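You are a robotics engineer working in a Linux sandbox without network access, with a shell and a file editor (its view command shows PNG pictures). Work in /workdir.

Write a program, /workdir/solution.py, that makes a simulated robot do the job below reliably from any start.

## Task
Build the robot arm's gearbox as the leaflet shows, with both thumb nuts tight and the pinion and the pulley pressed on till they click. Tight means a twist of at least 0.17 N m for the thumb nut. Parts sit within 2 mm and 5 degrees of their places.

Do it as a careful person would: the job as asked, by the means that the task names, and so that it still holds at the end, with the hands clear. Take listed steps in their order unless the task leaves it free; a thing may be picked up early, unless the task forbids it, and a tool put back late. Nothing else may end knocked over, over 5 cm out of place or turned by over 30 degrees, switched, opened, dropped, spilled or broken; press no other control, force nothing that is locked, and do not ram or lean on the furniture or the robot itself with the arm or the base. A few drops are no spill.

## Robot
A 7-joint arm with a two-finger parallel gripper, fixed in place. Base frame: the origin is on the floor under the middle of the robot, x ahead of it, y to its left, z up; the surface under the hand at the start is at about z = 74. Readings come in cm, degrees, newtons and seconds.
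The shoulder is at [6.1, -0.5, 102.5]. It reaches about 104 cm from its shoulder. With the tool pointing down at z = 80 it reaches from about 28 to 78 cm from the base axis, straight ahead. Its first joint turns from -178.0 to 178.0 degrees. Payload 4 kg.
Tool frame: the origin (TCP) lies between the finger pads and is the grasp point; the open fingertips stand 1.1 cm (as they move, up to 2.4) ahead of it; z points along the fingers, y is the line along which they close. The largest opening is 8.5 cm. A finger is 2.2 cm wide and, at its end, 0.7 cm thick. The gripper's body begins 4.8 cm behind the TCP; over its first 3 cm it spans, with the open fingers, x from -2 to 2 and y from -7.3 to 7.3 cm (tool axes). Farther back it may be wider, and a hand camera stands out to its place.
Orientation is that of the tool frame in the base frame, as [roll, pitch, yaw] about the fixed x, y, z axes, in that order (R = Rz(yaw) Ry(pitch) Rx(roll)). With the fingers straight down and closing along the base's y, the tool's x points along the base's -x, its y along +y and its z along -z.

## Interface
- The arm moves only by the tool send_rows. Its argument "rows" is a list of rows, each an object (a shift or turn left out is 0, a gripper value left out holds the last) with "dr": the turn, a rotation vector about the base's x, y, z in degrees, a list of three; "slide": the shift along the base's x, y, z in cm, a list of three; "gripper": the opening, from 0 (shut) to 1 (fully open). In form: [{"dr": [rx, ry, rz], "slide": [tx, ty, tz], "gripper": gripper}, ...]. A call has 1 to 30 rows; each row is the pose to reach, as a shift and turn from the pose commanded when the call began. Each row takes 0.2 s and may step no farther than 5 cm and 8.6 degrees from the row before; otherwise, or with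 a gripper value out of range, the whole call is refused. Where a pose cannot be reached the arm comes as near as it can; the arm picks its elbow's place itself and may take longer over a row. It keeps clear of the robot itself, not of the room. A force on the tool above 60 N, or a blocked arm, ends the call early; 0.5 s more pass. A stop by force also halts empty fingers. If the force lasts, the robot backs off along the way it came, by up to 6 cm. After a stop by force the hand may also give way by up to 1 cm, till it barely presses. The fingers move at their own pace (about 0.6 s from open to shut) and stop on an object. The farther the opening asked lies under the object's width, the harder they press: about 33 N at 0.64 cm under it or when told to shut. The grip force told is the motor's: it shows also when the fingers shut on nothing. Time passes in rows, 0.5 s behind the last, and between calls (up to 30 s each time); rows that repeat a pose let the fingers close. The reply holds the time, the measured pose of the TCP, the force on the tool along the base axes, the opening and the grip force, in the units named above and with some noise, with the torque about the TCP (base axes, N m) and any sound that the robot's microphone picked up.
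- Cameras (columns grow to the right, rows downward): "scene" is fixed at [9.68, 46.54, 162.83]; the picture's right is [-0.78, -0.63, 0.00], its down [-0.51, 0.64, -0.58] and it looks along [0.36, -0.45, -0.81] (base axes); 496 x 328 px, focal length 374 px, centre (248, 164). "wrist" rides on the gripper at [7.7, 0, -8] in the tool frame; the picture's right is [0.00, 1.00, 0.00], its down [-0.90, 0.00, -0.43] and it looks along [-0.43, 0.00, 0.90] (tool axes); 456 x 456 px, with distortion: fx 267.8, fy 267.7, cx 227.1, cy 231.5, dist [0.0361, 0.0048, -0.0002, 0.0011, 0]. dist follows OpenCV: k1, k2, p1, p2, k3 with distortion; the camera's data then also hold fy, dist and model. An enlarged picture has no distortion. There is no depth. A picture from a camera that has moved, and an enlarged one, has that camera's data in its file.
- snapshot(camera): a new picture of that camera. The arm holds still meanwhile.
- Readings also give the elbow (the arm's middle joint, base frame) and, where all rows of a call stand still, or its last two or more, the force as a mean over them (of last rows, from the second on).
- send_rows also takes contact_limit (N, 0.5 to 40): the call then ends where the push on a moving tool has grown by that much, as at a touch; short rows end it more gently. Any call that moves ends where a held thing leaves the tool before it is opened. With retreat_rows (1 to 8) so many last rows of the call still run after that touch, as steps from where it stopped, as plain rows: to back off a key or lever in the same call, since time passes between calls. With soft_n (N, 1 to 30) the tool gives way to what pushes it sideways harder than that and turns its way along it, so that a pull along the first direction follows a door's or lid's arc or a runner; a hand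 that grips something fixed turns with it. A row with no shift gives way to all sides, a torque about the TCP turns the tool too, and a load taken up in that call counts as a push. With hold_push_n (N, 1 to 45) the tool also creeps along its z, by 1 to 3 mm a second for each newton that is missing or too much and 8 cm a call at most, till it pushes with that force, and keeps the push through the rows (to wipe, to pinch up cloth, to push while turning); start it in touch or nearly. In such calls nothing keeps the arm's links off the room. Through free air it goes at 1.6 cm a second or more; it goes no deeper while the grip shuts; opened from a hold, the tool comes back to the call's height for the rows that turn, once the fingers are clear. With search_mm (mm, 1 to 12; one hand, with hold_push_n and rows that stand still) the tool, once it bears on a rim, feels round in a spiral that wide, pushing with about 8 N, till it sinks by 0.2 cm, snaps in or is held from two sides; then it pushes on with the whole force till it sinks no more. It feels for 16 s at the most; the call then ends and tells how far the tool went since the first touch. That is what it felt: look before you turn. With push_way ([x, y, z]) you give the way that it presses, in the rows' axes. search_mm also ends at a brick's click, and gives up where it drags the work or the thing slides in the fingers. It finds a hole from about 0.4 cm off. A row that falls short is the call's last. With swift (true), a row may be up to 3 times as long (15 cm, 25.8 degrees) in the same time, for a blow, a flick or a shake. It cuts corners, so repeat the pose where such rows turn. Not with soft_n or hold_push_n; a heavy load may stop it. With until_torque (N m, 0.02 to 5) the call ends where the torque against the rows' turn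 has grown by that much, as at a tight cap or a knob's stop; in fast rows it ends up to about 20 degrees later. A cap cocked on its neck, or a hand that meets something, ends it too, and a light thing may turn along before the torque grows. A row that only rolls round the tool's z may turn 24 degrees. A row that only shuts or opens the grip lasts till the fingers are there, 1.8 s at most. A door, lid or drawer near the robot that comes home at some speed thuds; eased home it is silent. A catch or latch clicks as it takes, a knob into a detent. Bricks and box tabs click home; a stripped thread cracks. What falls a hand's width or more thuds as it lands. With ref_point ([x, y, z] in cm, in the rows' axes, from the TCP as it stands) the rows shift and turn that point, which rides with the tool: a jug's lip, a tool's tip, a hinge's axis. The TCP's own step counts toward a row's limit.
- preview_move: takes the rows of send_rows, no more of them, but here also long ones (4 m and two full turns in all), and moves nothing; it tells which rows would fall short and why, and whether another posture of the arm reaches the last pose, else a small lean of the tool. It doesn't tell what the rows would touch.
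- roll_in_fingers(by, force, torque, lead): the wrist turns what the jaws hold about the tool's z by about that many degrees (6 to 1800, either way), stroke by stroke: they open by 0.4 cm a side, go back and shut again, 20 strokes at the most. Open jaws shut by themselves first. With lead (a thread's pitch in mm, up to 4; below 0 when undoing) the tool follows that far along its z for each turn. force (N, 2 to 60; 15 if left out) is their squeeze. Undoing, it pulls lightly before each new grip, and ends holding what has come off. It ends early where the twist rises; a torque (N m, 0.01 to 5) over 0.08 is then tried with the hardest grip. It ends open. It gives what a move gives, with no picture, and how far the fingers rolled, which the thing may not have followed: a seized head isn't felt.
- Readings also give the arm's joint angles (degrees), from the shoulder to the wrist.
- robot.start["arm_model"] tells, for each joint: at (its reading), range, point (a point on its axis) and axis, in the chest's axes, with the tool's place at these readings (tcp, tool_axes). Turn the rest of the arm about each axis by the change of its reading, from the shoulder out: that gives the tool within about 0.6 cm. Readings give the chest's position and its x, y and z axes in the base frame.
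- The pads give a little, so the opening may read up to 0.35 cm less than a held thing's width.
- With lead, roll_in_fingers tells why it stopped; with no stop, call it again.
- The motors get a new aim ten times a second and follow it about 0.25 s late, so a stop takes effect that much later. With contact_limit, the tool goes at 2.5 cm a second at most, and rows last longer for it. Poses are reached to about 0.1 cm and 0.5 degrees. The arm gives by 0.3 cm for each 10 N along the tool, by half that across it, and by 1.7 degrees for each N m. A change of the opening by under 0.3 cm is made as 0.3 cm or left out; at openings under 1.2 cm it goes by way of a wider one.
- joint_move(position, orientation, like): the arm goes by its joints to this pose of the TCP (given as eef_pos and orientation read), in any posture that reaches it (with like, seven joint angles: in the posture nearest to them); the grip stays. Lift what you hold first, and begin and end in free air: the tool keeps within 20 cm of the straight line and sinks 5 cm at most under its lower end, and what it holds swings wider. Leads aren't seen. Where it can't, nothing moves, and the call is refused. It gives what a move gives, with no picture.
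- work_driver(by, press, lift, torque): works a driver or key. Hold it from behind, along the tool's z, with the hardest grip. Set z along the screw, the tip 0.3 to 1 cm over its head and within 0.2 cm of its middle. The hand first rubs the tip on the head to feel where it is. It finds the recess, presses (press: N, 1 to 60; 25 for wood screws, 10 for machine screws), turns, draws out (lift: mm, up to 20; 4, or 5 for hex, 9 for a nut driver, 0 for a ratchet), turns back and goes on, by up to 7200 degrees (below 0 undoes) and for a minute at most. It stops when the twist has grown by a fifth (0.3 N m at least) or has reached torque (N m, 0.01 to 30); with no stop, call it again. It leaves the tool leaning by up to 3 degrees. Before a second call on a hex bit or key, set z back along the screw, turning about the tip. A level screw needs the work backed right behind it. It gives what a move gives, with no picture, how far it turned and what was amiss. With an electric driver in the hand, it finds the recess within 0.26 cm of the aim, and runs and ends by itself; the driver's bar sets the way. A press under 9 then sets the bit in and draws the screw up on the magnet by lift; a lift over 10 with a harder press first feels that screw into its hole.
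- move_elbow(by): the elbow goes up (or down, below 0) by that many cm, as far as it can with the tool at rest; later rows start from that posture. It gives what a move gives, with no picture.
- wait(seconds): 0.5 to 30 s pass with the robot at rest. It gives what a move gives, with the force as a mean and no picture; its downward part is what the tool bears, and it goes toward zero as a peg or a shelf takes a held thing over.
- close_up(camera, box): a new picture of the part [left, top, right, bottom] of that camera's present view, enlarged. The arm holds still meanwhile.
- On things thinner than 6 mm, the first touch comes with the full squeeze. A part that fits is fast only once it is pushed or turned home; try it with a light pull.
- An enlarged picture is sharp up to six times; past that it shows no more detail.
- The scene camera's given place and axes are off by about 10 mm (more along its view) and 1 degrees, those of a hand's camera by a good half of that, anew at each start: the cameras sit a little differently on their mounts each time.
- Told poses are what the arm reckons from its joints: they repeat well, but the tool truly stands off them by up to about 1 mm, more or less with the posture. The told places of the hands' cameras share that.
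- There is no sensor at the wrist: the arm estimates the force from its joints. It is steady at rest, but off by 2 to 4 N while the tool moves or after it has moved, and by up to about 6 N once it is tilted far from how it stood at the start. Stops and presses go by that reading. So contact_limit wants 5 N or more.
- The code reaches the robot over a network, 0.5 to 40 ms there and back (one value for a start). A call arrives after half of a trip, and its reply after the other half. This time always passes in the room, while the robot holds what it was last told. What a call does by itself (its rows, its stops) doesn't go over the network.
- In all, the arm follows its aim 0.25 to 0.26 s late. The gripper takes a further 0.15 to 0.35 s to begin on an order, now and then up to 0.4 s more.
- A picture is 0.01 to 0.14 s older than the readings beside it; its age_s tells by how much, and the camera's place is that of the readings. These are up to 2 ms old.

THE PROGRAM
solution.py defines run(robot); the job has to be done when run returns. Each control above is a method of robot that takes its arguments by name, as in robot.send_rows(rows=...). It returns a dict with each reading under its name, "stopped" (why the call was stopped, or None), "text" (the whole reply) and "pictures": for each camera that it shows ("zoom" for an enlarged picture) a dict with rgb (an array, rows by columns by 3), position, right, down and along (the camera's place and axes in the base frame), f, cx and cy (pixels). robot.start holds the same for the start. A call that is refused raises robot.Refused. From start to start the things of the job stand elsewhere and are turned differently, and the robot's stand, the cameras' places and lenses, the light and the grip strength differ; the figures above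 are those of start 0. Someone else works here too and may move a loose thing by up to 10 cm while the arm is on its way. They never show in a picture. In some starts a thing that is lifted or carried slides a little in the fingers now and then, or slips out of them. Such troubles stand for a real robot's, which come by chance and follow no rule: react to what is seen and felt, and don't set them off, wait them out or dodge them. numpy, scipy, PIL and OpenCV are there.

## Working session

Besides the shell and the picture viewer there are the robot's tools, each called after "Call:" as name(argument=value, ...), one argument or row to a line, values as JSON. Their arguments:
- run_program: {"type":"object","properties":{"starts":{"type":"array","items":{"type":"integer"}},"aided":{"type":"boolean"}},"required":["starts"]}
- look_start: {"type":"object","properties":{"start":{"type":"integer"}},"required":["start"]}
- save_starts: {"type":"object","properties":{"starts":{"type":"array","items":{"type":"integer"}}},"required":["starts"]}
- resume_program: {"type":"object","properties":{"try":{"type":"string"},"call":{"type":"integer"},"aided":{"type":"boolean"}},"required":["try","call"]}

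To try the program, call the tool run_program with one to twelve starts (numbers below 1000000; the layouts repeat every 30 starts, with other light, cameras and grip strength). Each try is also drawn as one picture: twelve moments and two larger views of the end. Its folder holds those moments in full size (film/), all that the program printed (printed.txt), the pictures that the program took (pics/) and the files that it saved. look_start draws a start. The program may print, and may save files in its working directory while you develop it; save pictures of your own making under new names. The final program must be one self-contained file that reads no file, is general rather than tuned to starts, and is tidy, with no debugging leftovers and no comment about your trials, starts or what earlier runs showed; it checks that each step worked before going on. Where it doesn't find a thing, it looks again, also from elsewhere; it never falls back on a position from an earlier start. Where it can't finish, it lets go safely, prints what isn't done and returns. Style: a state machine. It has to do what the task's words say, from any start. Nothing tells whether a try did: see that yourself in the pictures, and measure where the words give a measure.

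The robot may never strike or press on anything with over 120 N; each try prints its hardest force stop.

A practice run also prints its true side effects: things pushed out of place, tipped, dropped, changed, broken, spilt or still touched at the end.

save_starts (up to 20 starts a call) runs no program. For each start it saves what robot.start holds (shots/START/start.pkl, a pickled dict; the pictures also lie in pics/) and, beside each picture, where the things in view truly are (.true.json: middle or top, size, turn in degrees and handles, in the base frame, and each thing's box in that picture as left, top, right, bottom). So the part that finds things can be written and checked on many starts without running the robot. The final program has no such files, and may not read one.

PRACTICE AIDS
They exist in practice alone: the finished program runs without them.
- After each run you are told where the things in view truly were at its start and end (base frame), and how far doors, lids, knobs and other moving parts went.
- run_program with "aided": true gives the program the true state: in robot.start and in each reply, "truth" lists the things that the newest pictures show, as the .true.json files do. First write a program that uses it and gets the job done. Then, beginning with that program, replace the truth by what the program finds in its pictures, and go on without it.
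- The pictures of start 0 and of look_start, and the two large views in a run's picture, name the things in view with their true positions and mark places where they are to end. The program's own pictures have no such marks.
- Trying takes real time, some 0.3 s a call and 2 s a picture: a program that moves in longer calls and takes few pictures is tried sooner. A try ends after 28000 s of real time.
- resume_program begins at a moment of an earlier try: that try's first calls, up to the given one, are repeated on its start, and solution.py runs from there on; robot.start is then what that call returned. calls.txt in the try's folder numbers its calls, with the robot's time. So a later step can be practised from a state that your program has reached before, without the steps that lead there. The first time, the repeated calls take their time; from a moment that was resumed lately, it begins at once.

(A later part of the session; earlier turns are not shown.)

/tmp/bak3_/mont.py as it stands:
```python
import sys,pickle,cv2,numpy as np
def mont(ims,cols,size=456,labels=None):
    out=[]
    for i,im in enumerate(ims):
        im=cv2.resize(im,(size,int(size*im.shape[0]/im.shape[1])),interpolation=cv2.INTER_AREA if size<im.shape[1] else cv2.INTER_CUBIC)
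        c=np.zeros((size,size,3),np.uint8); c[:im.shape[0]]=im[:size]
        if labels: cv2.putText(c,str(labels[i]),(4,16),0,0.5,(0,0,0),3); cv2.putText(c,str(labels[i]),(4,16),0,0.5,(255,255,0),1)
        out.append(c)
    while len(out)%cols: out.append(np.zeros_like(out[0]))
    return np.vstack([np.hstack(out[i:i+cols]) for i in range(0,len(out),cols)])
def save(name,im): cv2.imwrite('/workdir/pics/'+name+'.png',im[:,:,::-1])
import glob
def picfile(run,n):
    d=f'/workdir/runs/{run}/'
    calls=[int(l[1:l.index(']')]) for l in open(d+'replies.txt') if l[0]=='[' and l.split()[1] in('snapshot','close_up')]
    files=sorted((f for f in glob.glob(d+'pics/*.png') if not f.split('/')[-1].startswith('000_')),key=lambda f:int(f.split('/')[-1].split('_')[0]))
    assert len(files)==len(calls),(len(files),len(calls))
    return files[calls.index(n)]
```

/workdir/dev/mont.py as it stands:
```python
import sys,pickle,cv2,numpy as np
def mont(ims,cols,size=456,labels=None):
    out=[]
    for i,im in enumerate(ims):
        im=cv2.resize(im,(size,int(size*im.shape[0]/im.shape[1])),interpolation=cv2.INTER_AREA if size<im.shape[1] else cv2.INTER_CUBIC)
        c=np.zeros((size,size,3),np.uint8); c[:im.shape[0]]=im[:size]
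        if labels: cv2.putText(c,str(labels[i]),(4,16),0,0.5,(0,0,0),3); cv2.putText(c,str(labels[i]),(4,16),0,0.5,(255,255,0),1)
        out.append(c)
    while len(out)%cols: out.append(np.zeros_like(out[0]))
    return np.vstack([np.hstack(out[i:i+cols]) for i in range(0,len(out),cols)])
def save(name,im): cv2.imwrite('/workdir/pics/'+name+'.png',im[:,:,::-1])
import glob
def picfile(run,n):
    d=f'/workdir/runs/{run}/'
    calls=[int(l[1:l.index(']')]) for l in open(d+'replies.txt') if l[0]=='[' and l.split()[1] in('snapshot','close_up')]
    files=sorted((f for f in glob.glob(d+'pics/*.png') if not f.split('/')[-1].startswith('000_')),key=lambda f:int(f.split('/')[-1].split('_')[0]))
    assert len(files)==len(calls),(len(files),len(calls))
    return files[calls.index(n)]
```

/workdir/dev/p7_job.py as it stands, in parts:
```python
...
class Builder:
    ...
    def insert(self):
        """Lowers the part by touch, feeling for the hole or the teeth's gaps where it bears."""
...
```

View /workdir/runs/051_start113/film.png

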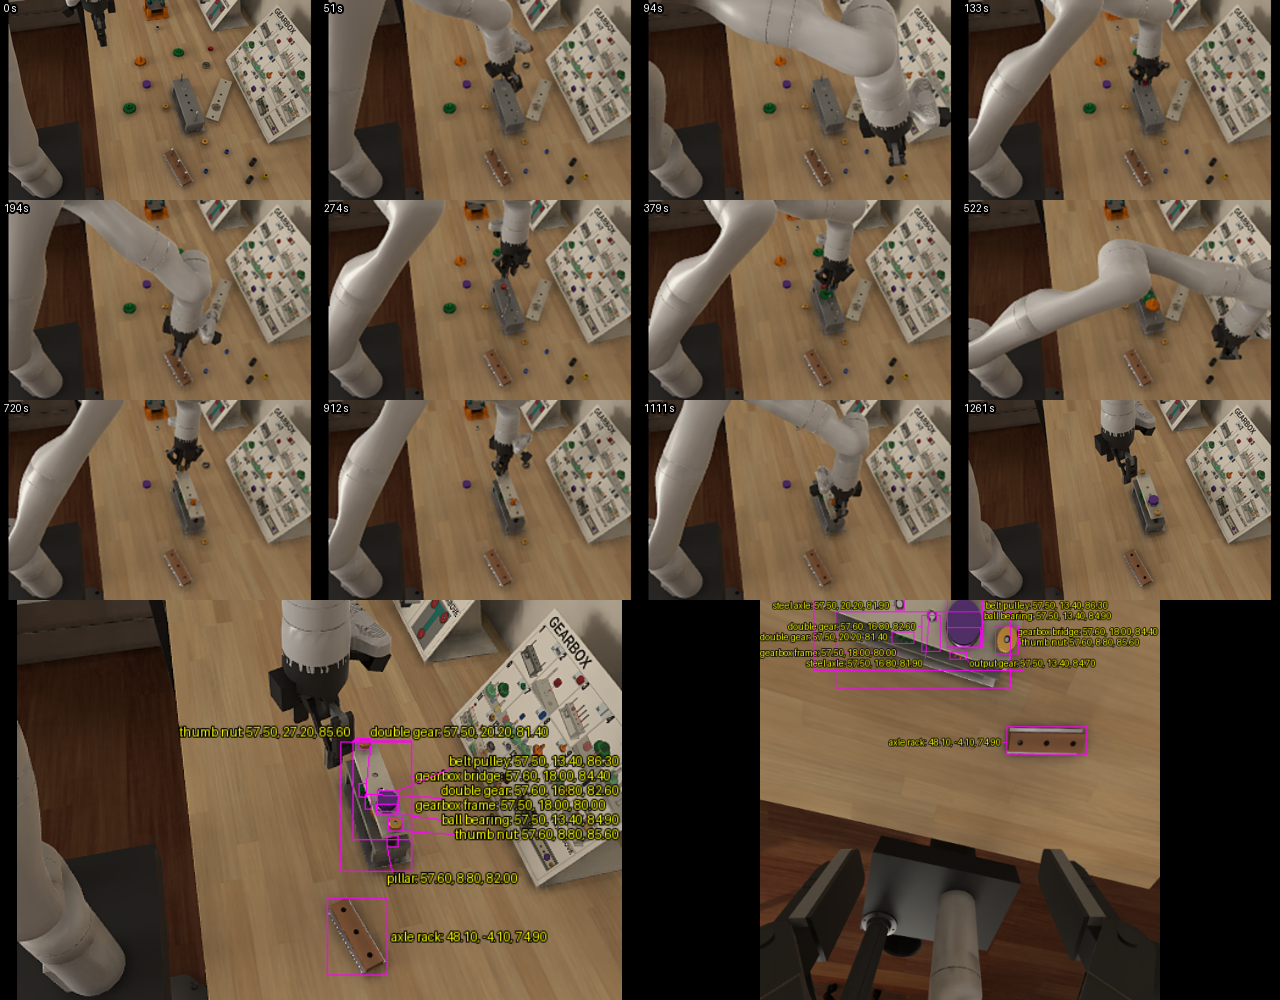

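```bash
cd /workdir; cat > /tmp/v.py <<'E'
import sys,glob; sys.path.insert(0,'/workdir/dev')
from mont import *
A,B,L=[],[],[]
for d in sorted(glob.glob('/workdir/runs/%s_*'%sys.argv[1])):
    fs=sorted(glob.glob(d+'/pics/*_zoom.png'),key=lambda f:int(f.split('/')[-1].split('_')[0]))
    best=(0,None)
    for f in fs[len(fs)//2:]:
        im=cv2.imread(f); t=np.log(cv2.resize(im,(114,114),interpolation=cv2.INTER_AREA).astype(float)+20)
        rg,bg=t[...,2]-t[...,1],t[...,0]-t[...,1]
        n=[(np.hypot(rg-a,bg-b)<r).sum() for a,b,r in((1.05,0,.4),(-.8,-.55,.4),(.55,-1.0,.3),(-.32,.39,.3))]
        s=np.prod(np.minimum(n,[150,600,500,60]).astype(float)+.1)
        if s>best[0]: best=(s,im)
    g=lambda im:np.uint8(255*(im[:,:,::-1]/255.)**.75)
    A.append(g(best[1])); B.append(g(cv2.imread(fs[-1]))); L.append(d.split('_')[-1])
save('v1',mont(A,4,380,L)); save('v2',mont(B,4,330,L))
E
timeout 300 python /tmp/v.py 051
```

```text
(no output)
```

View /workdir/pics/v1.png

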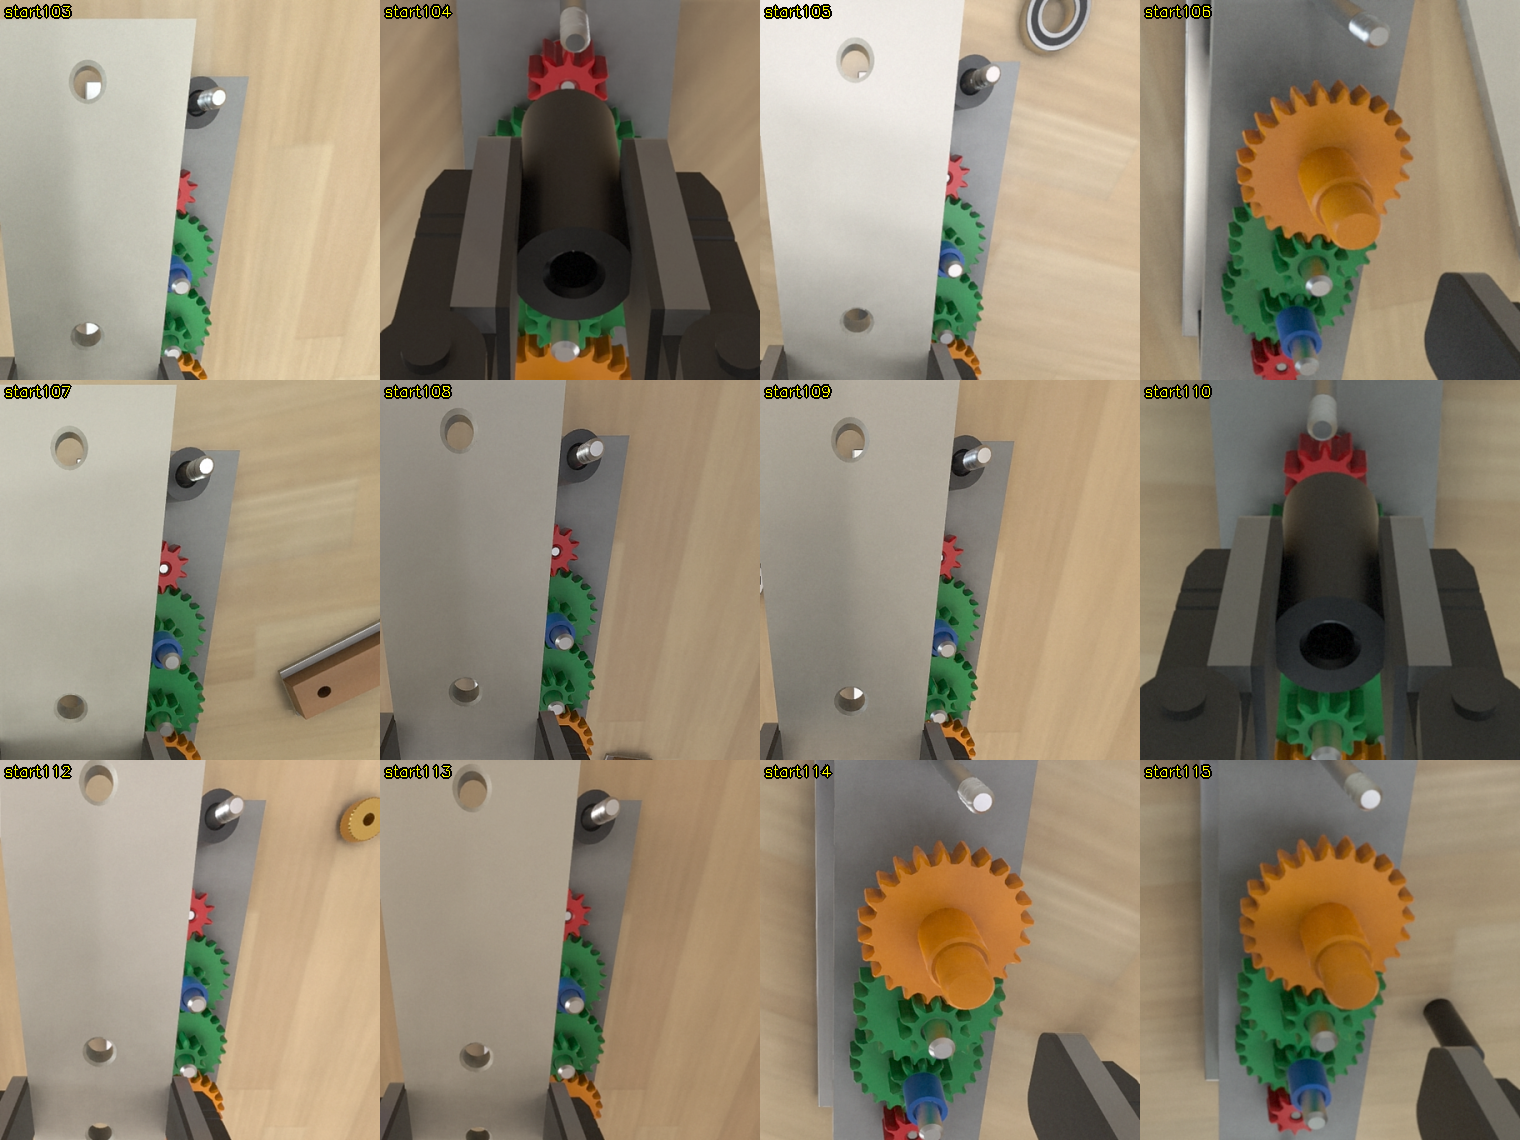

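View /workdir/pics/v2.png

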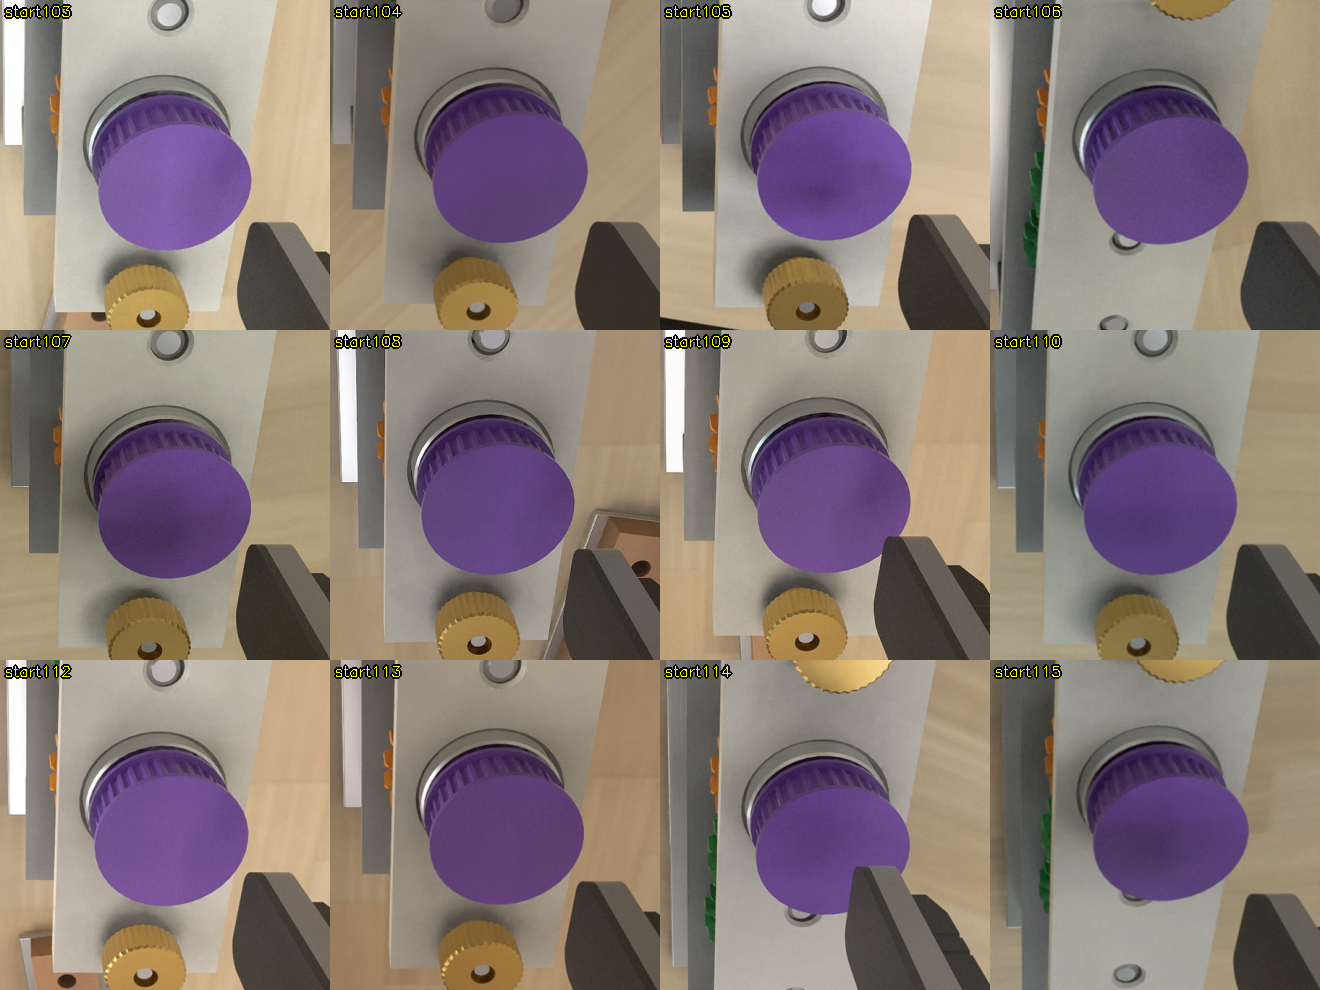

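```bash
cd /workdir; cat > /tmp/v3.py <<'E'
import sys,glob; sys.path.insert(0,'/workdir/dev')
from mont import *
A,L=[],[]
for s in (104,110):
    fs=sorted(glob.glob(f'/workdir/runs/051_start{s}/pics/*_zoom.png'),key=lambda f:int(f.split('/')[-1].split('_')[0]))
    R=[]
    for f in fs[len(fs)//2:]:
        im=cv2.imread(f); t=np.log(cv2.resize(im,(114,114),interpolation=cv2.INTER_AREA).astype(float)+20)
        rg,bg=t[...,2]-t[...,1],t[...,0]-t[...,1]
        if (bg>0.3).sum()>25 and ((bg>0.3)&(rg<0)).sum()>25 and ((rg<-.4)&(bg<0)).sum()>150: R.append(f)
    for f in R[-3:]: A.append(np.uint8(255*(cv2.imread(f)[:,:,::-1]/255.)**.75)); L.append(f'{s} '+f.split('/')[-1])
save('v3',mont(A,3,300,L))
# true end places as told by the run: frame (x, y, turn), then parts (x, y, z)
END={103:((51.4,1.4,-94),"51.6 3.6 81.9;51.4 .2 81.9;51.4 .2 82.6;51.6 3.6 81.4;51.1 -3.2 84.7;50.8 -7.8 82;51.5 1.4 84.4;51.1 -3.1 84.9;50.7 -7.8 85.6;52.1 10.6 85.6;51.1 -3.2 86.3"),
104:((47.5,15.1,127),"48.9 13.4 81.9;46.8 16.1 81.9;46.8 16.1 82.6;48.9 13.4 81.4;44.8 18.7 84.7;47.6 15.1 84.4;44.8 18.7 84.9;42 22.4 85.6;53.1 7.8 85.6;44.8 18.7 86.3"),
105:((45.2,8.6,-167),"47.4 9.1 81.9;44.1 8.3 81.9;47.4 9.1 81.4;44.1 8.3 82.6;40.8 7.5 84.7;54.2 10.6 82;36.3 6.5 82;45.2 8.5 84.4;40.8 7.5 84.9;50.7 9.8 81;54.2 10.7 85.6;36.3 6.4 85.6;40.8 7.5 86.3"),
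106:((60,8.9,73),"59.4 6.8 81.9;60.4 10.1 81.9;59.4 6.8 81.4;60.3 10 82.6;61.3 13.3 84.7;57.3 .2 82;60 8.9 84.4;61.3 13.3 84.9;57.3 .2 85.6;62.7 17.7 85.6;61.3 13.3 86.3"),
107:((43.1,10.7,169),"45.3 10.3 81.9;41.9 10.9 81.9;45.3 10.3 81.4;41.9 10.9 82.6;38.6 11.5 84.7;43.1 10.7 84.4;38.6 11.5 84.9;34.1 12.4 85.6;52.2 9 85.6;38.6 11.5 86.3"),
108:((57.4,22.9,-91),"57.4 21.7 81.9;57.4 25.1 81.4;57.3 21.7 82.6;57.2 18.3 84.7;57.2 13.7 82;57.3 22.9 84.4;57.3 18.3 84.9;57.5 32.1 85.6;57.2 13.7 85.6;57.2 18.3 86.3"),
109:((57.6,18,-90),"57.6 20.2 81.9;57.6 16.8 81.9;57.6 20.2 81.4;57.6 16.8 82.6;57.6 13.4 84.7;57.6 27.2 82;57.6 8.8 82;57.6 18 84.4;57.6 13.4 84.9;57.6 23.6 81;57.6 27.2 85.6;57.6 8.8 85.6;57.6 13.4 86.3"),
110:((55.3,25.8,-176),"54.2 25.7 81.9;57.6 25.9 81.4;54.2 25.7 82.6;50.8 25.5 84.7;46.2 25.2 82;64.5 26.4 82;55.3 25.8 84.4;50.8 25.5 84.9;60.9 26.1 81;46.2 25.2 85.6;64.5 26.4 85.6;50.8 25.5 86.3"),
112:((52.3,22.9,-90),"52.3 25.1 81.9;52.3 21.7 81.9;52.3 25.1 81.4;52.3 21.7 82.6;52.3 18.3 84.7;52.4 32.1 82;52.3 22.9 84.4;52.3 18.4 84.9;52.4 32.1 85.6;52.2 13.7 85.6;52.3 18.3 86.3"),
113:((57.5,18,-90),"57.5 20.2 81.9;57.5 16.8 81.9;57.5 20.2 81.4;57.6 16.8 82.6;57.5 13.4 84.7;57.6 8.8 82;57.6 18 84.4;57.5 13.4 84.9;57.6 8.8 85.6;57.5 27.2 85.6;57.5 13.4 86.3"),
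114:((45.4,2.6,23),"43.4 1.8 81.9;46.5 3.1 81.9;43.4 1.8 81.4;46.5 3.1 82.6;49.7 4.4 84.7;45.4 2.6 84.4;49.7 4.4 84.9;53.9 6.2 85.6;36.9 -.9 85.6;49.7 4.4 86.3"),
115:((44.5,11,-6),"42.3 11.2 81.9;45.7 10.9 81.9;42.3 11.2 81.4;45.6 10.9 82.6;49.1 10.5 84.7;35.3 11.9 82;44.5 11 84.4;49.1 10.5 84.9;38.9 11.6 81;35.3 12 85.6;53.6 10.1 85.6;49.1 10.5 86.3")}
SEATS=np.array([(x,0,z) for x,z in[(-5.6,81),(-2.2,81.9),(1.2,81.9),(4.6,81.9),(-2.2,81.45),(1.2,82.65),(4.6,84.7),(-9.2,82.05),(9.2,82.05),(0,84.4),(-9.2,85.6),(9.2,85.6),(4.6,84.9),(4.6,86.25)]])
for s,((x,y,a),t) in END.items():
    P=np.array([[float(v) for v in p.split()] for p in t.split(';')]); c,n=np.cos(np.radians(a)),np.sin(np.radians(a))
    Q=(P-[x,y,0])@np.array([[c,-n,0],[n,c,0],[0,0,1]])
    print(s,len(P),'worst mm %.1f'%(10*np.linalg.norm(Q[:,None]-SEATS,axis=2).min(1).max()))
E
timeout 200 python /tmp/v3.py
```

```text
103 11 worst mm 1.0
104 10 worst mm 1.1
105 13 worst mm 1.5
106 11 worst mm 1.1
107 10 worst mm 0.9
108 10 worst mm 1.3
109 13 worst mm 0.5
110 12 worst mm 1.3
112 11 worst mm 1.1
113 11 worst mm 1.1
114 10 worst mm 1.0
115 12 worst mm 1.1
```

View /workdir/pics/v3.png

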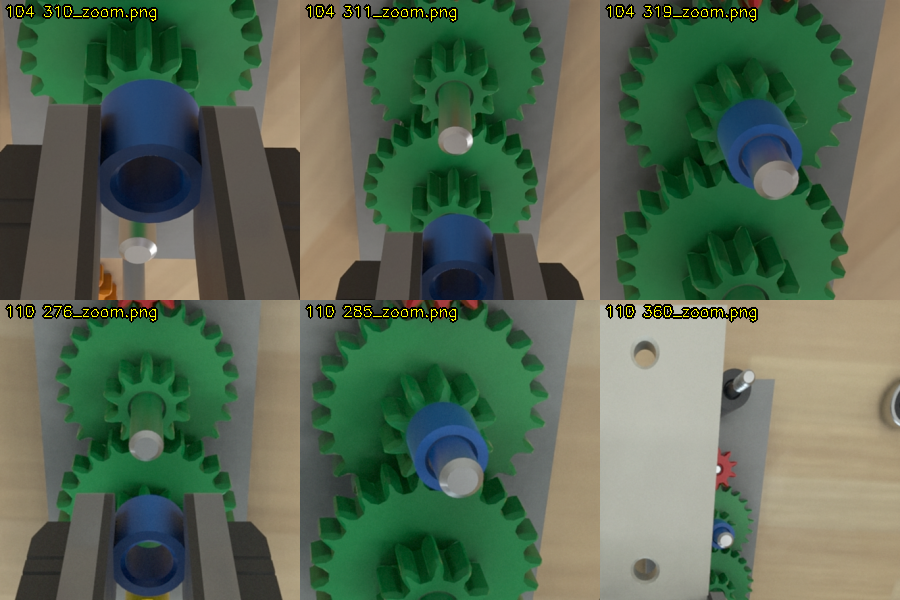

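Call:
run_program(
  starts=[116,117,118,119,120,121,122,123,124,125,126,127],
  aided=false,
)

```text
start 116: the program ran to its end; ended at 1058 s after 473 calls; force stops 1, the hardest at 60 N; side effects: none; picture: runs/052_start116/film.png
truly, at the start (base frame, cm): gearbox frame middle [54.1, -4.1, 80.0], turned 164.0 degrees; steel axle middle [61.4, -15.9, 77.3], turned -92.0 degrees; steel axle middle [61.2, -20.3, 77.3], turned -92.0 degrees; steel axle middle [61.1, -24.7, 77.3], turned -92.0 degrees; double gear middle [71.5, 29.9, 75.1], turned -75.0 degrees; double gear middle [61.2, 38.8, 75.1], turned -39.0 degrees; output gear middle [60.7, 7.8, 76.0], turned -121.0 degrees; short spacer middle [82.1, 8.3, 74.6], turned 112.0 degrees; short spacer middle [72.8, -13.3, 74.6], turned 167.0 degrees; long spacer middle [42.2, -14.9, 75.2], turned 37.0 degrees; pillar middle [82.5, -2.2, 75.8], turned -83.0 degrees; pillar middle [66.7, -33.8, 75.8], turned 110.0 degrees; gearbox bridge middle [73.2, 0.8, 74.5], turned 92.0 degrees; ball bearing middle [72.5, -23.3, 74.5], turned 3.0 degrees; motor pinion middle [51.3, 11.6, 74.7], turned -83.0 degrees; thumb nut middle [68.8, -17.7, 74.7], turned 133.0 degrees
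truly, at the end (base frame, cm): gearbox frame middle [54.1, -4.2, 80.0], turned 163.0 degrees; steel axle middle [56.2, -4.9, 81.9], turned -58.0 degrees; steel axle middle [52.9, -3.9, 81.9], turned -59.0 degrees; double gear middle [56.2, -4.9, 81.4], turned -122.0 degrees; double gear middle [52.9, -3.9, 82.6], turned -94.0 degrees; output gear middle [49.7, -2.9, 84.7], turned -150.0 degrees; pillar middle [62.9, -6.9, 82.0], turned -98.0 degrees; pillar middle [45.3, -1.6, 82.0], turned 126.0 degrees; gearbox bridge middle [54.1, -4.3, 84.4], turned 163.0 degrees; ball bearing middle [49.7, -2.9, 84.9], turned 6.0 degrees; motor pinion middle [59.4, -5.8, 81.0], turned -161.0 degrees; thumb nut middle [62.9, -6.9, 85.6], turned 122.0 degrees; thumb nut middle [45.3, -1.6, 85.6], turned -69.0 degrees; belt pulley middle [49.7, -2.9, 86.3], turned 56.0 degrees; axle rack middle [61.3, -20.3, 74.9], turned -92.0 degrees
pinion: the fingers missed the pinion
The gearbox is built.

start 117: the program ran to its end; ended at 1070 s after 441 calls; force stops 0; side effects: none; picture: runs/052_start117/film.png
truly, at the start (base frame, cm): gearbox frame middle [57.5, 3.0, 80.0], turned -90.0 degrees; steel axle middle [52.6, -13.5, 77.3], turned -89.0 degrees; steel axle middle [52.7, -17.9, 77.3], turned -89.0 degrees; steel axle middle [52.7, -22.3, 77.3], turned -89.0 degrees; double gear middle [46.5, 7.6, 75.1], turned -99.0 degrees; double gear middle [53.7, 30.5, 75.1], turned -91.0 degrees; output gear middle [82.5, 29.3, 76.0], turned 153.0 degrees; short spacer middle [67.3, -13.2, 74.6], turned 55.0 degrees; short spacer middle [64.1, -24.0, 74.6], turned 40.0 degrees; long spacer middle [47.8, -2.6, 75.2], turned -166.0 degrees; pillar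 middle [72.5, -22.9, 75.8], turned -107.0 degrees; pillar middle [68.6, -1.8, 75.8], turned -14.0 degrees; gearbox bridge middle [75.1, -2.5, 74.5], turned 87.0 degrees; ball bearing middle [71.5, 19.1, 74.5], turned 35.0 degrees; motor pinion middle [40.4, 13.8, 74.7], turned 80.0 degrees; thumb nut middle [59.3, -26.7, 74.7], turned 31.0 degrees
truly, at the end (base frame, cm): gearbox frame middle [57.6, 3.0, 80.0], turned -90.0 degrees; steel axle middle [57.6, 5.2, 81.9], turned 51.0 degrees; steel axle middle [57.6, 1.8, 81.9], turned 52.0 degrees; double gear middle [57.6, 5.2, 81.4], turned -59.0 degrees; double gear middle [57.6, 1.8, 82.6], turned -12.0 degrees; output gear middle [57.6, -1.6, 84.7], turned 57.0 degrees; pillar middle [57.6, 12.2, 82.0], turned 78.0 degrees; gearbox bridge middle [57.6, 3.0, 84.4], turned -90.0 degrees; ball bearing middle [57.6, -1.6, 84.9], turned -75.0 degrees; thumb nut middle [57.5, -6.2, 85.6], turned -44.0 degrees; thumb nut middle [57.6, 12.2, 85.6], turned 158.0 degrees; belt pulley middle [57.6, -1.6, 86.3], turned -162.0 degrees; axle rack middle [52.7, -17.8, 74.9], turned -89.0 degrees
The gearbox is built.

start 118: the program ran to its end; ended at 1012 s after 430 calls; force stops 0; side effects: none; picture: runs/052_start118/film.png
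truly, at the start (base frame, cm): gearbox frame middle [55.3, -0.2, 80.0], turned 0.0 degrees; steel axle middle [54.0, -17.9, 77.3], turned -64.0 degrees; steel axle middle [55.9, -21.9, 77.3], turned -64.0 degrees; steel axle middle [57.9, -25.8, 77.3], turned -64.0 degrees; double gear middle [68.4, 29.3, 75.1], turned -65.0 degrees; double gear middle [39.4, 10.7, 75.1], turned 99.0 degrees; output gear middle [59.6, 38.8, 76.0], turned -72.0 degrees; short spacer middle [47.7, 7.6, 74.6], turned -69.0 degrees; short spacer middle [49.8, 17.8, 74.6], turned -91.0 degrees; long spacer middle [73.6, -20.7, 75.2], turned -136.0 degrees; pillar middle [47.5, 12.3, 75.8], turned 40.0 degrees; pillar middle [63.7, -28.8, 75.8], turned -137.0 degrees; gearbox bridge middle [75.1, -1.2, 74.5], turned -87.0 degrees; ball bearing middle [57.2, 30.4, 74.5], turned -112.0 degrees; motor pinion middle [74.2, 18.1, 74.7], turned -129.0 degrees; thumb nut middle [63.8, -10.9, 74.7], turned -60.0 degrees
truly, at the end (base frame, cm): gearbox frame middle [55.1, -0.3, 80.0], turned -1.0 degrees; steel axle middle [52.9, -0.2, 81.9], turned -45.0 degrees; steel axle middle [56.3, -0.3, 81.9], turned -44.0 degrees; double gear middle [56.3, -0.3, 82.6], turned -77.0 degrees; double gear middle [52.9, -0.2, 81.4], turned 74.0 degrees; output gear middle [59.8, -0.4, 84.7], turned -119.0 degrees; pillar middle [45.9, -0.1, 82.0], turned 24.0 degrees; gearbox bridge middle [55.1, -0.3, 84.4], turned -1.0 degrees; ball bearing middle [59.8, -0.3, 84.9], turned -143.0 degrees; motor pinion middle [49.5, -0.2, 81.0], turned 180.0 degrees; thumb nut middle [45.9, -0.1, 85.6], turned -80.0 degrees; thumb nut middle [64.3, -0.4, 85.6], turned -140.0 degrees; belt pulley middle [59.8,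 -0.4, 86.3], turned 69.0 degrees; axle rack middle [55.9, -21.9, 74.9], turned -64.0 degrees
The gearbox is built.

start 119: the program ran to its end; ended at 1126 s after 500 calls; force stops 0; side effects: none; picture: runs/052_start119/film.png
truly, at the start (base frame, cm): gearbox frame middle [57.5, 13.0, 80.0], turned -90.0 degrees; steel axle middle [60.4, -8.1, 77.3], turned -95.0 degrees; steel axle middle [60.0, -12.5, 77.3], turned -95.0 degrees; steel axle middle [59.7, -16.9, 77.3], turned -95.0 degrees; double gear middle [40.3, 7.1, 75.1], turned -93.0 degrees; double gear middle [70.8, 34.3, 75.1], turned 158.0 degrees; output gear middle [67.8, 44.8, 76.0], turned 31.0 degrees; short spacer middle [81.1, -17.8, 74.6], turned 27.0 degrees; short spacer middle [54.9, -8.5, 74.6], turned 35.0 degrees; long spacer middle [68.1, -12.1, 75.2], turned -60.0 degrees; pillar middle [50.9, -1.7, 75.8], turned 12.0 degrees; pillar middle [67.9, -20.5, 75.8], turned -124.0 degrees; gearbox bridge middle [71.8, 13.6, 74.5], turned 54.0 degrees; ball bearing middle [59.9, 52.1, 74.5], turned 92.0 degrees; motor pinion middle [49.1, 13.4, 74.7], turned 95.0 degrees; thumb nut middle [42.2, 13.8, 74.7], turned 175.0 degrees
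truly, at the end (base frame, cm): gearbox frame middle [57.6, 13.0, 80.0], turned -90.0 degrees; steel axle middle [57.6, 15.2, 81.9], turned 47.0 degrees; steel axle middle [57.6, 11.8, 81.9], turned 44.0 degrees; double gear middle [57.6, 15.2, 81.4], turned -14.0 degrees; double gear middle [57.6, 11.8, 82.6], turned -119.0 degrees; output gear middle [57.6, 8.5, 84.7], turned 86.0 degrees; pillar middle [57.5, 22.2, 82.0], turned 100.0 degrees; gearbox bridge middle [57.6, 13.1, 84.4], turned -89.0 degrees; ball bearing middle [57.6, 8.4, 84.9], turned 144.0 degrees; motor pinion middle [57.5, 18.6, 81.0], turned 127.0 degrees; thumb nut middle [57.5, 22.2, 85.6], turned -127.0 degrees; thumb nut middle [57.7, 3.8, 85.6], turned -101.0 degrees; belt pulley middle [57.6, 8.5, 86.3], turned 157.0 degrees; axle rack middle [60.0, -12.5, 74.9], turned -94.0 degrees
pinion: the fingers missed the pinion
The gearbox is built.

start 120: the program ran to its end; ended at 1058 s after 450 calls; force stops 0; side effects: none; picture: runs/052_start120/film.png
truly, at the start (base frame, cm): gearbox frame middle [52.5, 3.0, 80.0], turned -90.0 degrees; steel axle middle [58.2, -18.2, 77.3], turned -86.0 degrees; steel axle middle [58.5, -22.6, 77.3], turned -86.0 degrees; steel axle middle [58.8, -27.0, 77.3], turned -86.0 degrees; double gear middle [41.6, 31.2, 75.1], turned -6.0 degrees; double gear middle [47.5, 20.3, 75.1], turned -110.0 degrees; output gear middle [51.6, 34.3, 76.0], turned 19.0 degrees; short spacer middle [67.8, -25.0, 74.6], turned -79.0 degrees; short spacer middle [47.9, -19.4, 74.6], turned 36.0 degrees; long spacer middle [40.4, -4.3, 75.2], turned 29.0 degrees; pillar middle [71.6, -16.4, 75.8], turned 15.0 degrees; pillar middle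 [52.8, -15.6, 75.8], turned 137.0 degrees; gearbox bridge middle [68.3, -0.6, 74.5], turned -84.0 degrees; ball bearing middle [50.9, 42.2, 74.5], turned 138.0 degrees; motor pinion middle [69.8, 29.9, 74.7], turned 38.0 degrees; thumb nut middle [56.2, 22.4, 74.7], turned -113.0 degrees
truly, at the end (base frame, cm): gearbox frame middle [52.4, 3.0, 80.0], turned -91.0 degrees; steel axle middle [52.4, 5.2, 81.9], turned 43.0 degrees; steel axle middle [52.4, 1.8, 81.9], turned 42.0 degrees; double gear middle [52.4, 1.8, 82.6], turned 47.0 degrees; double gear middle [52.4, 5.2, 81.4], turned -60.0 degrees; output gear middle [52.3, -1.6, 84.7], turned -119.0 degrees; pillar middle [52.6, 12.2, 82.0], turned -115.0 degrees; gearbox bridge middle [52.4, 3.0, 84.4], turned -91.0 degrees; ball bearing middle [52.3, -1.6, 84.9], turned -1.0 degrees; thumb nut middle [52.5, 12.2, 85.6], turned -61.0 degrees; thumb nut middle [52.3, -6.2, 85.6], turned -111.0 degrees; belt pulley middle [52.3, -1.6, 86.3], turned 9.0 degrees; axle rack middle [58.5, -22.6, 74.9], turned -86.0 degrees
truly, parts that move: motor shaft turns from 0 (shut) to 360 (open) degrees: 0 at the start, 0 to 0 on the way, 0 at the end
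bearing: the bearing did not come up
The gearbox is built.

start 121: the program ran to its end; ended at 1132 s after 496 calls; force stops 0; side effects: none; picture: runs/052_start121/film.png
truly, at the start (base frame, cm): gearbox frame middle [52.5, -2.0, 80.0], turned -90.0 degrees; steel axle middle [53.8, -19.6, 77.3], turned -66.0 degrees; steel axle middle [55.7, -23.6, 77.3], turned -66.0 degrees; steel axle middle [57.5, -27.6, 77.3], turned -66.0 degrees; double gear middle [78.4, 30.4, 75.1], turned 153.0 degrees; double gear middle [66.3, 21.9, 75.1], turned 78.0 degrees; output gear middle [64.0, 11.2, 76.0], turned 1.0 degrees; short spacer middle [38.3, 3.7, 74.6], turned -10.0 degrees; short spacer middle [38.0, -35.6, 74.6], turned 131.0 degrees; long spacer middle [35.1, -21.4, 75.2], turned 65.0 degrees; pillar middle [66.3, -28.8, 75.8], turned 47.0 degrees; pillar middle [56.2, -38.2, 75.8], turned 94.0 degrees; gearbox bridge middle [68.7, -3.5, 74.5], turned -66.0 degrees; ball bearing middle [74.9, 22.8, 74.5], turned 7.0 degrees; motor pinion middle [38.1, -2.4, 74.7], turned 22.0 degrees; thumb nut middle [62.8, -36.3, 74.7], turned -165.0 degrees
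truly, at the end (base frame, cm): gearbox frame middle [52.5, -2.0, 80.0], turned -90.0 degrees; steel axle middle [52.5, 0.2, 81.9], turned 44.0 degrees; steel axle middle [52.5, -3.2, 81.9], turned -127.0 degrees; double gear middle [52.5, -3.2, 82.6], turned 58.0 degrees; double gear middle [52.5, 0.2, 81.4], turned 166.0 degrees; output gear middle [52.5, -6.6, 84.7], turned -93.0 degrees; pillar middle [52.5, 7.2, 82.0], turned 160.0 degrees; pillar middle [52.4, -11.2, 82.0], turned 45.0 degrees; gearbox bridge middle [52.5, -2.0, 84.4], turned -90.0 degrees; ball bearing middle [52.4, -6.6, 84.9], turned 154.0 degrees; motor pinion middle [52.5, 3.6, 81.0], turned 126.0 degrees; thumb nut middle [52.4, -11.2, 85.6], turned 117.0 degrees; thumb nut middle [52.5, 7.2, 85.6], turned -121.0 degrees; belt pulley middle [52.5, -6.6, 86.3], turned 16.0 degrees; axle rack middle [55.7, -23.6, 74.9], turned -66.0 degrees
spacer on axle 3: the fingers missed the long spacer
gear on axle 2: stopped in row 5: the held thing left the tool; the commanded pose is now the measured one
The gearbox is built.

start 122: the program ran to its end; ended at 1077 s after 467 calls; force stops 0; side effects: none; picture: runs/052_start122/film.png
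truly, at the start (base frame, cm): gearbox frame middle [43.4, 35.0, 80.0], turned 172.0 degrees; steel axle middle [48.4, 15.4, 77.3], turned -79.0 degrees; steel axle middle [49.3, 11.1, 77.3], turned -79.0 degrees; steel axle middle [50.2, 6.8, 77.3], turned -79.0 degrees; double gear middle [73.1, 38.4, 75.1], turned 7.0 degrees; double gear middle [51.9, 54.3, 75.1], turned -137.0 degrees; output gear middle [45.9, 24.0, 76.0], turned 59.0 degrees; short spacer middle [37.0, 24.9, 74.6], turned 87.0 degrees; short spacer middle [72.3, 10.4, 74.6], turned 114.0 degrees; long spacer middle [30.7, 11.3, 75.2], turned 55.0 degrees; pillar middle [63.3, 20.7, 75.8], turned -13.0 degrees; pillar middle [59.6, 27.5, 75.8], turned 85.0 degrees; gearbox bridge middle [65.3, 35.8, 74.5], turned -89.0 degrees; ball bearing middle [41.2, 49.6, 74.5], turned -25.0 degrees; motor pinion middle [55.9, 63.3, 74.7], turned 25.0 degrees; thumb nut middle [63.3, 4.8, 74.7], turned -57.0 degrees
truly, at the end (base frame, cm): gearbox frame middle [43.4, 35.1, 80.0], turned 173.0 degrees; steel axle middle [45.6, 34.8, 81.9], turned -146.0 degrees; steel axle middle [42.2, 35.2, 81.9], turned -146.0 degrees; double gear middle [42.2, 35.2, 82.6], turned -52.0 degrees; double gear middle [45.6, 34.8, 81.4], turned 172.0 degrees; output gear middle [38.9, 35.7, 84.7], turned 26.0 degrees; gearbox bridge middle [43.4, 35.1, 84.4], turned 173.0 degrees; ball bearing middle [38.9, 35.7, 84.9], turned -93.0 degrees; motor pinion middle [48.9, 34.3, 81.0], turned -117.0 degrees; thumb nut middle [34.3, 36.3, 85.6], turned -92.0 degrees; thumb nut middle [52.5, 33.9, 85.6], turned 22.0 degrees; belt pulley middle [38.9, 35.7, 86.3], turned -82.0 degrees; axle rack middle [49.3, 11.1, 74.9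], turned -79.0 degrees
The gearbox is built.

start 123: the program ran to its end; ended at 1126 s after 463 calls; force stops 0; side effects: none; picture: runs/052_start123/film.png
truly, at the start (base frame, cm): gearbox frame middle [57.5, 13.0, 80.0], turned -90.0 degrees; steel axle middle [48.2, 6.9, 77.3], turned -126.0 degrees; steel axle middle [45.5, 3.4, 77.3], turned -126.0 degrees; steel axle middle [42.9, -0.2, 77.3], turned -126.0 degrees; double gear middle [48.3, 32.3, 75.1], turned 177.0 degrees; double gear middle [79.5, 43.2, 75.1], turned -178.0 degrees; output gear middle [63.8, 34.7, 76.0], turned -100.0 degrees; short spacer middle [73.0, -10.4, 74.6], turned -85.0 degrees; short spacer middle [44.6, -6.7, 74.6], turned -41.0 degrees; long spacer middle [47.4, -13.6, 75.2], turned -46.0 degrees; pillar middle [67.0, 16.1, 75.8], turned -99.0 degrees; pillar middle [60.7, -8.0, 75.8], turned -93.0 degrees; gearbox bridge middle [77.1, 25.5, 74.5], turned 93.0 degrees; ball bearing middle [37.9, 31.1, 74.5], turned 65.0 degrees; motor pinion middle [47.3, 14.6, 74.7], turned 113.0 degrees; thumb nut middle [70.5, 0.6, 74.7], turned -13.0 degrees
truly, at the end (base frame, cm): gearbox frame middle [57.5, 12.9, 80.0], turned -90.0 degrees; steel axle middle [57.5, 15.1, 81.9], turned -48.0 degrees; steel axle middle [57.5, 11.7, 81.9], turned -66.0 degrees; double gear middle [57.5, 15.1, 81.4], turned -133.0 degrees; double gear middle [57.5, 11.7, 82.6], turned -86.0 degrees; output gear middle [57.5, 8.3, 84.7], turned -45.0 degrees; gearbox bridge middle [57.5, 12.9, 84.4], turned -89.0 degrees; ball bearing middle [57.5, 8.4, 84.9], turned 106.0 degrees; thumb nut middle [57.4, 22.1, 85.6], turned 58.0 degrees; thumb nut middle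 [57.6, 3.7, 85.6], turned -38.0 degrees; belt pulley middle [57.5, 8.3, 86.3], turned -46.0 degrees; axle rack middle [45.5, 3.4, 74.9], turned -126.0 degrees
truly, parts that move: motor shaft turns from 0 (shut) to 360 (open) degrees: 0 at the start, 0 to 0 on the way, 0 at the end
bridge: the fingers could not get round the bridge
The gearbox is built.

start 124: the program ran to its end; ended at 1051 s after 462 calls; force stops 0; side effects: none; picture: runs/052_start124/film.png
truly, at the start (base frame, cm): gearbox frame middle [56.9, 3.8, 80.0], turned -2.0 degrees; steel axle middle [61.8, -4.1, 77.3], turned -90.0 degrees; steel axle middle [61.8, -8.5, 77.3], turned -90.0 degrees; steel axle middle [61.9, -12.9, 77.3], turned -90.0 degrees; double gear middle [48.7, 20.7, 75.1], turned -61.0 degrees; double gear middle [53.9, 31.3, 75.1], turned -106.0 degrees; output gear middle [59.5, 40.8, 76.0], turned 156.0 degrees; short spacer middle [66.3, 15.7, 74.6], turned 30.0 degrees; short spacer middle [71.7, -24.7, 74.6], turned 134.0 degrees; long spacer middle [70.9, -32.4, 75.2], turned 149.0 degrees; pillar middle [49.4, -15.5, 75.8], turned 142.0 degrees; pillar middle [51.1, -6.7, 75.8], turned -53.0 degrees; gearbox bridge middle [72.6, 6.6, 74.5], turned -91.0 degrees; ball bearing middle [60.7, 14.3, 74.5], turned 26.0 degrees; motor pinion middle [84.9, 28.6, 74.7], turned -69.0 degrees; thumb nut middle [46.8, -4.4, 74.7], turned -162.0 degrees
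truly, at the end (base frame, cm): gearbox frame middle [56.9, 3.8, 80.0], turned -2.0 degrees; steel axle middle [54.7, 3.9, 81.9], turned -34.0 degrees; steel axle middle [58.1, 3.8, 81.9], turned -41.0 degrees; double gear middle [54.7, 3.9, 81.4], turned -77.0 degrees; double gear middle [58.1, 3.8, 82.6], turned -151.0 degrees; output gear middle [61.5, 3.7, 84.7], turned 121.0 degrees; pillar middle [47.7, 4.1, 82.0], turned -41.0 degrees; gearbox bridge middle [56.9, 3.8, 84.4], turned -2.0 degrees; ball bearing middle [61.5, 3.7, 84.9], turned -17.0 degrees; thumb nut middle [47.7, 4.1, 85.6], turned -108.0 degrees; thumb nut middle [66.1, 3.6, 85.6], turned 25.0 degrees; belt pulley middle [61.5, 3.7, 86.3], turned -65.0 degrees; axle rack middle [61.8, -8.5, 74.9], turned -89.0 degrees
The gearbox is built.

start 125: the program ran to its end; ended at 1372 s after 615 calls; force stops 0; side effects: none; picture: runs/052_start125/film.png
truly, at the start (base frame, cm): gearbox frame middle [48.0, 20.6, 80.0], turned 159.0 degrees; steel axle middle [54.2, 1.2, 77.3], turned -83.0 degrees; steel axle middle [54.7, -3.2, 77.3], turned -83.0 degrees; steel axle middle [55.2, -7.6, 77.3], turned -83.0 degrees; double gear middle [41.4, 34.4, 75.1], turned 20.0 degrees; double gear middle [63.3, 41.2, 75.1], turned -81.0 degrees; output gear middle [42.7, 57.0, 76.0], turned 149.0 degrees; short spacer middle [49.3, 32.3, 74.6], turned -152.0 degrees; short spacer middle [62.6, -19.8, 74.6], turned -86.0 degrees; long spacer middle [45.6, -8.2, 75.2], turned 22.0 degrees; pillar middle [69.3, 33.6, 75.8], turned -178.0 degrees; pillar middle [70.0, 1.4, 75.8], turned -172.0 degrees; gearbox bridge middle [71.9, 15.0, 74.5], turned -92.0 degrees; ball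 bearing middle [60.0, 55.9, 74.5], turned 36.0 degrees; motor pinion middle [53.6, 37.1, 74.7], turned -64.0 degrees; thumb nut middle [64.9, 5.2, 74.7], turned 91.0 degrees
truly, at the end (base frame, cm): gearbox frame middle [48.0, 20.6, 80.0], turned 159.0 degrees; steel axle middle [50.0, 19.8, 81.9], turned -61.0 degrees; steel axle middle [46.9, 21.0, 81.9], turned -62.0 degrees; double gear middle [50.0, 19.8, 81.4], turned -50.0 degrees; double gear middle [46.9, 21.0, 82.7], turned -128.0 degrees; output gear middle [43.7, 22.2, 84.7], turned 68.0 degrees; pillar middle [56.6, 17.3, 82.0], turned 129.0 degrees; pillar middle [39.4, 23.8, 82.0], turned 103.0 degrees; gearbox bridge middle [48.0, 20.6, 84.4], turned 159.0 degrees; ball bearing middle [43.7, 22.2, 84.9], turned -36.0 degrees; motor pinion middle [53.2, 18.6, 81.0], turned -129.0 degrees; thumb nut middle [39.4, 23.8, 85.6], turned 37.0 degrees; thumb nut middle [56.6, 17.3, 85.6], turned 95.0 degrees; belt pulley middle [43.7, 22.2, 86.3], turned -95.0 degrees; axle rack middle [54.7, -3.2, 74.9], turned -83.0 degrees
axle 3: stopped in row 9: the held thing left the tool; the commanded pose is now the measured one
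axle 3: stopped in row 9: the held thing left the tool; the commanded pose is now the measured one
spacer on axle 2: the short spacer is not where it was
spacer on axle 1: stopped in row 8: the held thing left the tool; the commanded pose is now the measured one
The gearbox is built.

start 126: the program ran to its end; ended at 1038 s after 439 calls; force stops 0; side effects: none; picture: runs/052_start126/film.png
truly, at the start (base frame, cm): gearbox frame middle [45.9, 18.4, 80.0], turned -89.0 degrees; steel axle middle [56.4, 7.5, 77.3], turned -72.0 degrees; steel axle middle [57.7, 3.3, 77.3], turned -72.0 degrees; steel axle middle [59.1, -0.9, 77.3], turned -72.0 degrees; double gear middle [44.2, 38.2, 75.1], turned -172.0 degrees; double gear middle [58.6, 27.8, 75.1], turned -16.0 degrees; output gear middle [50.7, 48.3, 76.0], turned 150.0 degrees; short spacer middle [53.3, 16.4, 74.6], turned 124.0 degrees; short spacer middle [58.5, 21.2, 74.6], turned 82.0 degrees; long spacer middle [60.9, -8.6, 75.2], turned -110.0 degrees; pillar middle [68.9, 3.9, 75.8], turned 64.0 degrees; pillar middle [64.5, -16.7, 75.8], turned -50.0 degrees; gearbox bridge middle [66.0, 18.0, 74.5], turned -90.0 degrees; ball bearing middle [73.0, 15.1, 74.5], turned -70.0 degrees; motor pinion middle [73.7, 31.5, 74.7], turned -78.0 degrees; thumb nut middle [66.1, 35.6, 74.7], turned 16.0 degrees
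truly, at the end (base frame, cm): gearbox frame middle [46.0, 18.3, 80.0], turned -89.0 degrees; steel axle middle [45.9, 20.5, 81.9], turned 49.0 degrees; steel axle middle [46.0, 17.1, 81.9], turned 50.0 degrees; double gear middle [46.0, 17.1, 82.6], turned -122.0 degrees; double gear middle [45.9, 20.5, 81.4], turned 62.0 degrees; output gear middle [46.1, 13.7, 84.7], turned -164.0 degrees; pillar middle [46.1, 9.1, 82.0], turned 52.0 degrees; gearbox bridge middle [45.9, 18.3, 84.4], turned -89.0 degrees; ball bearing middle [46.1, 13.7, 84.9], turned -134.0 degrees; thumb nut middle [46.2, 9.1, 85.6], turned 57.0 degrees; thumb nut middle [45.8, 27.5, 85.6], turned 151.0 degrees; belt pulley middle [46.1, 13.7, 86.3], turned -36.0 degrees; axle rack middle [57.7, 3.3, 74.9], turned -72.0 degrees
The gearbox is built.

start 127: the program ran to its end; ended at 1028 s after 431 calls; force stops 0; side effects: none; picture: runs/052_start127/film.png
truly, at the start (base frame, cm): gearbox frame middle [52.5, 8.0, 80.0], turned -90.0 degrees; steel axle middle [48.2, -9.6, 77.3], turned -96.0 degrees; steel axle middle [47.8, -14.0, 77.3], turned -96.0 degrees; steel axle middle [47.3, -18.4, 77.3], turned -96.0 degrees; double gear middle [34.5, 25.5, 75.1], turned -73.0 degrees; double gear middle [57.9, 25.9, 75.1], turned -134.0 degrees; output gear middle [64.0, 39.6, 76.0], turned -95.0 degrees; short spacer middle [62.1, -13.6, 74.6], turned 163.0 degrees; long spacer middle [73.2, -12.7, 75.2], turned -115.0 degrees; pillar middle [61.1, 8.8, 75.8], turned 135.0 degrees; pillar middle [37.6, 8.7, 75.8], turned -6.0 degrees; gearbox bridge middle [69.2, 3.2, 74.5], turned -85.0 degrees; ball bearing middle [68.5, 26.2, 74.5], turned -50.0 degrees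; motor pinion middle [44.0, 21.0, 74.7], turned -83.0 degrees; thumb nut middle [57.5, -12.3, 74.7], turned 12.0 degrees; thumb nut middle [37.3, -4.3, 74.7], turned 27.0 degrees
truly, at the end (base frame, cm): gearbox frame middle [52.6, 8.0, 80.0], turned -90.0 degrees; steel axle middle [52.6, 10.2, 81.9], turned 44.0 degrees; steel axle middle [52.6, 6.7, 81.9], turned 44.0 degrees; double gear middle [52.6, 6.8, 82.6], turned -13.0 degrees; double gear middle [52.6, 10.2, 81.4], turned -59.0 degrees; output gear middle [52.6, 3.4, 84.7], turned -32.0 degrees; pillar middle [52.5, 17.2, 82.0], turned -144.0 degrees; gearbox bridge middle [52.6, 8.0, 84.4], turned -90.0 degrees; ball bearing middle [52.6, 3.4, 84.9], turned -14.0 degrees; motor pinion middle [52.5, 13.6, 81.0], turned -127.0 degrees; thumb nut middle [52.6, -1.2, 85.6], turned -96.0 degrees; thumb nut middle [52.5, 17.2, 85.6], turned 109.0 degrees; belt pulley middle [52.6, 3.4, 86.3], turned 58.0 degrees; axle rack middle [47.8, -14.0, 74.9], turned -96.0 degrees
The gearbox is built.
```

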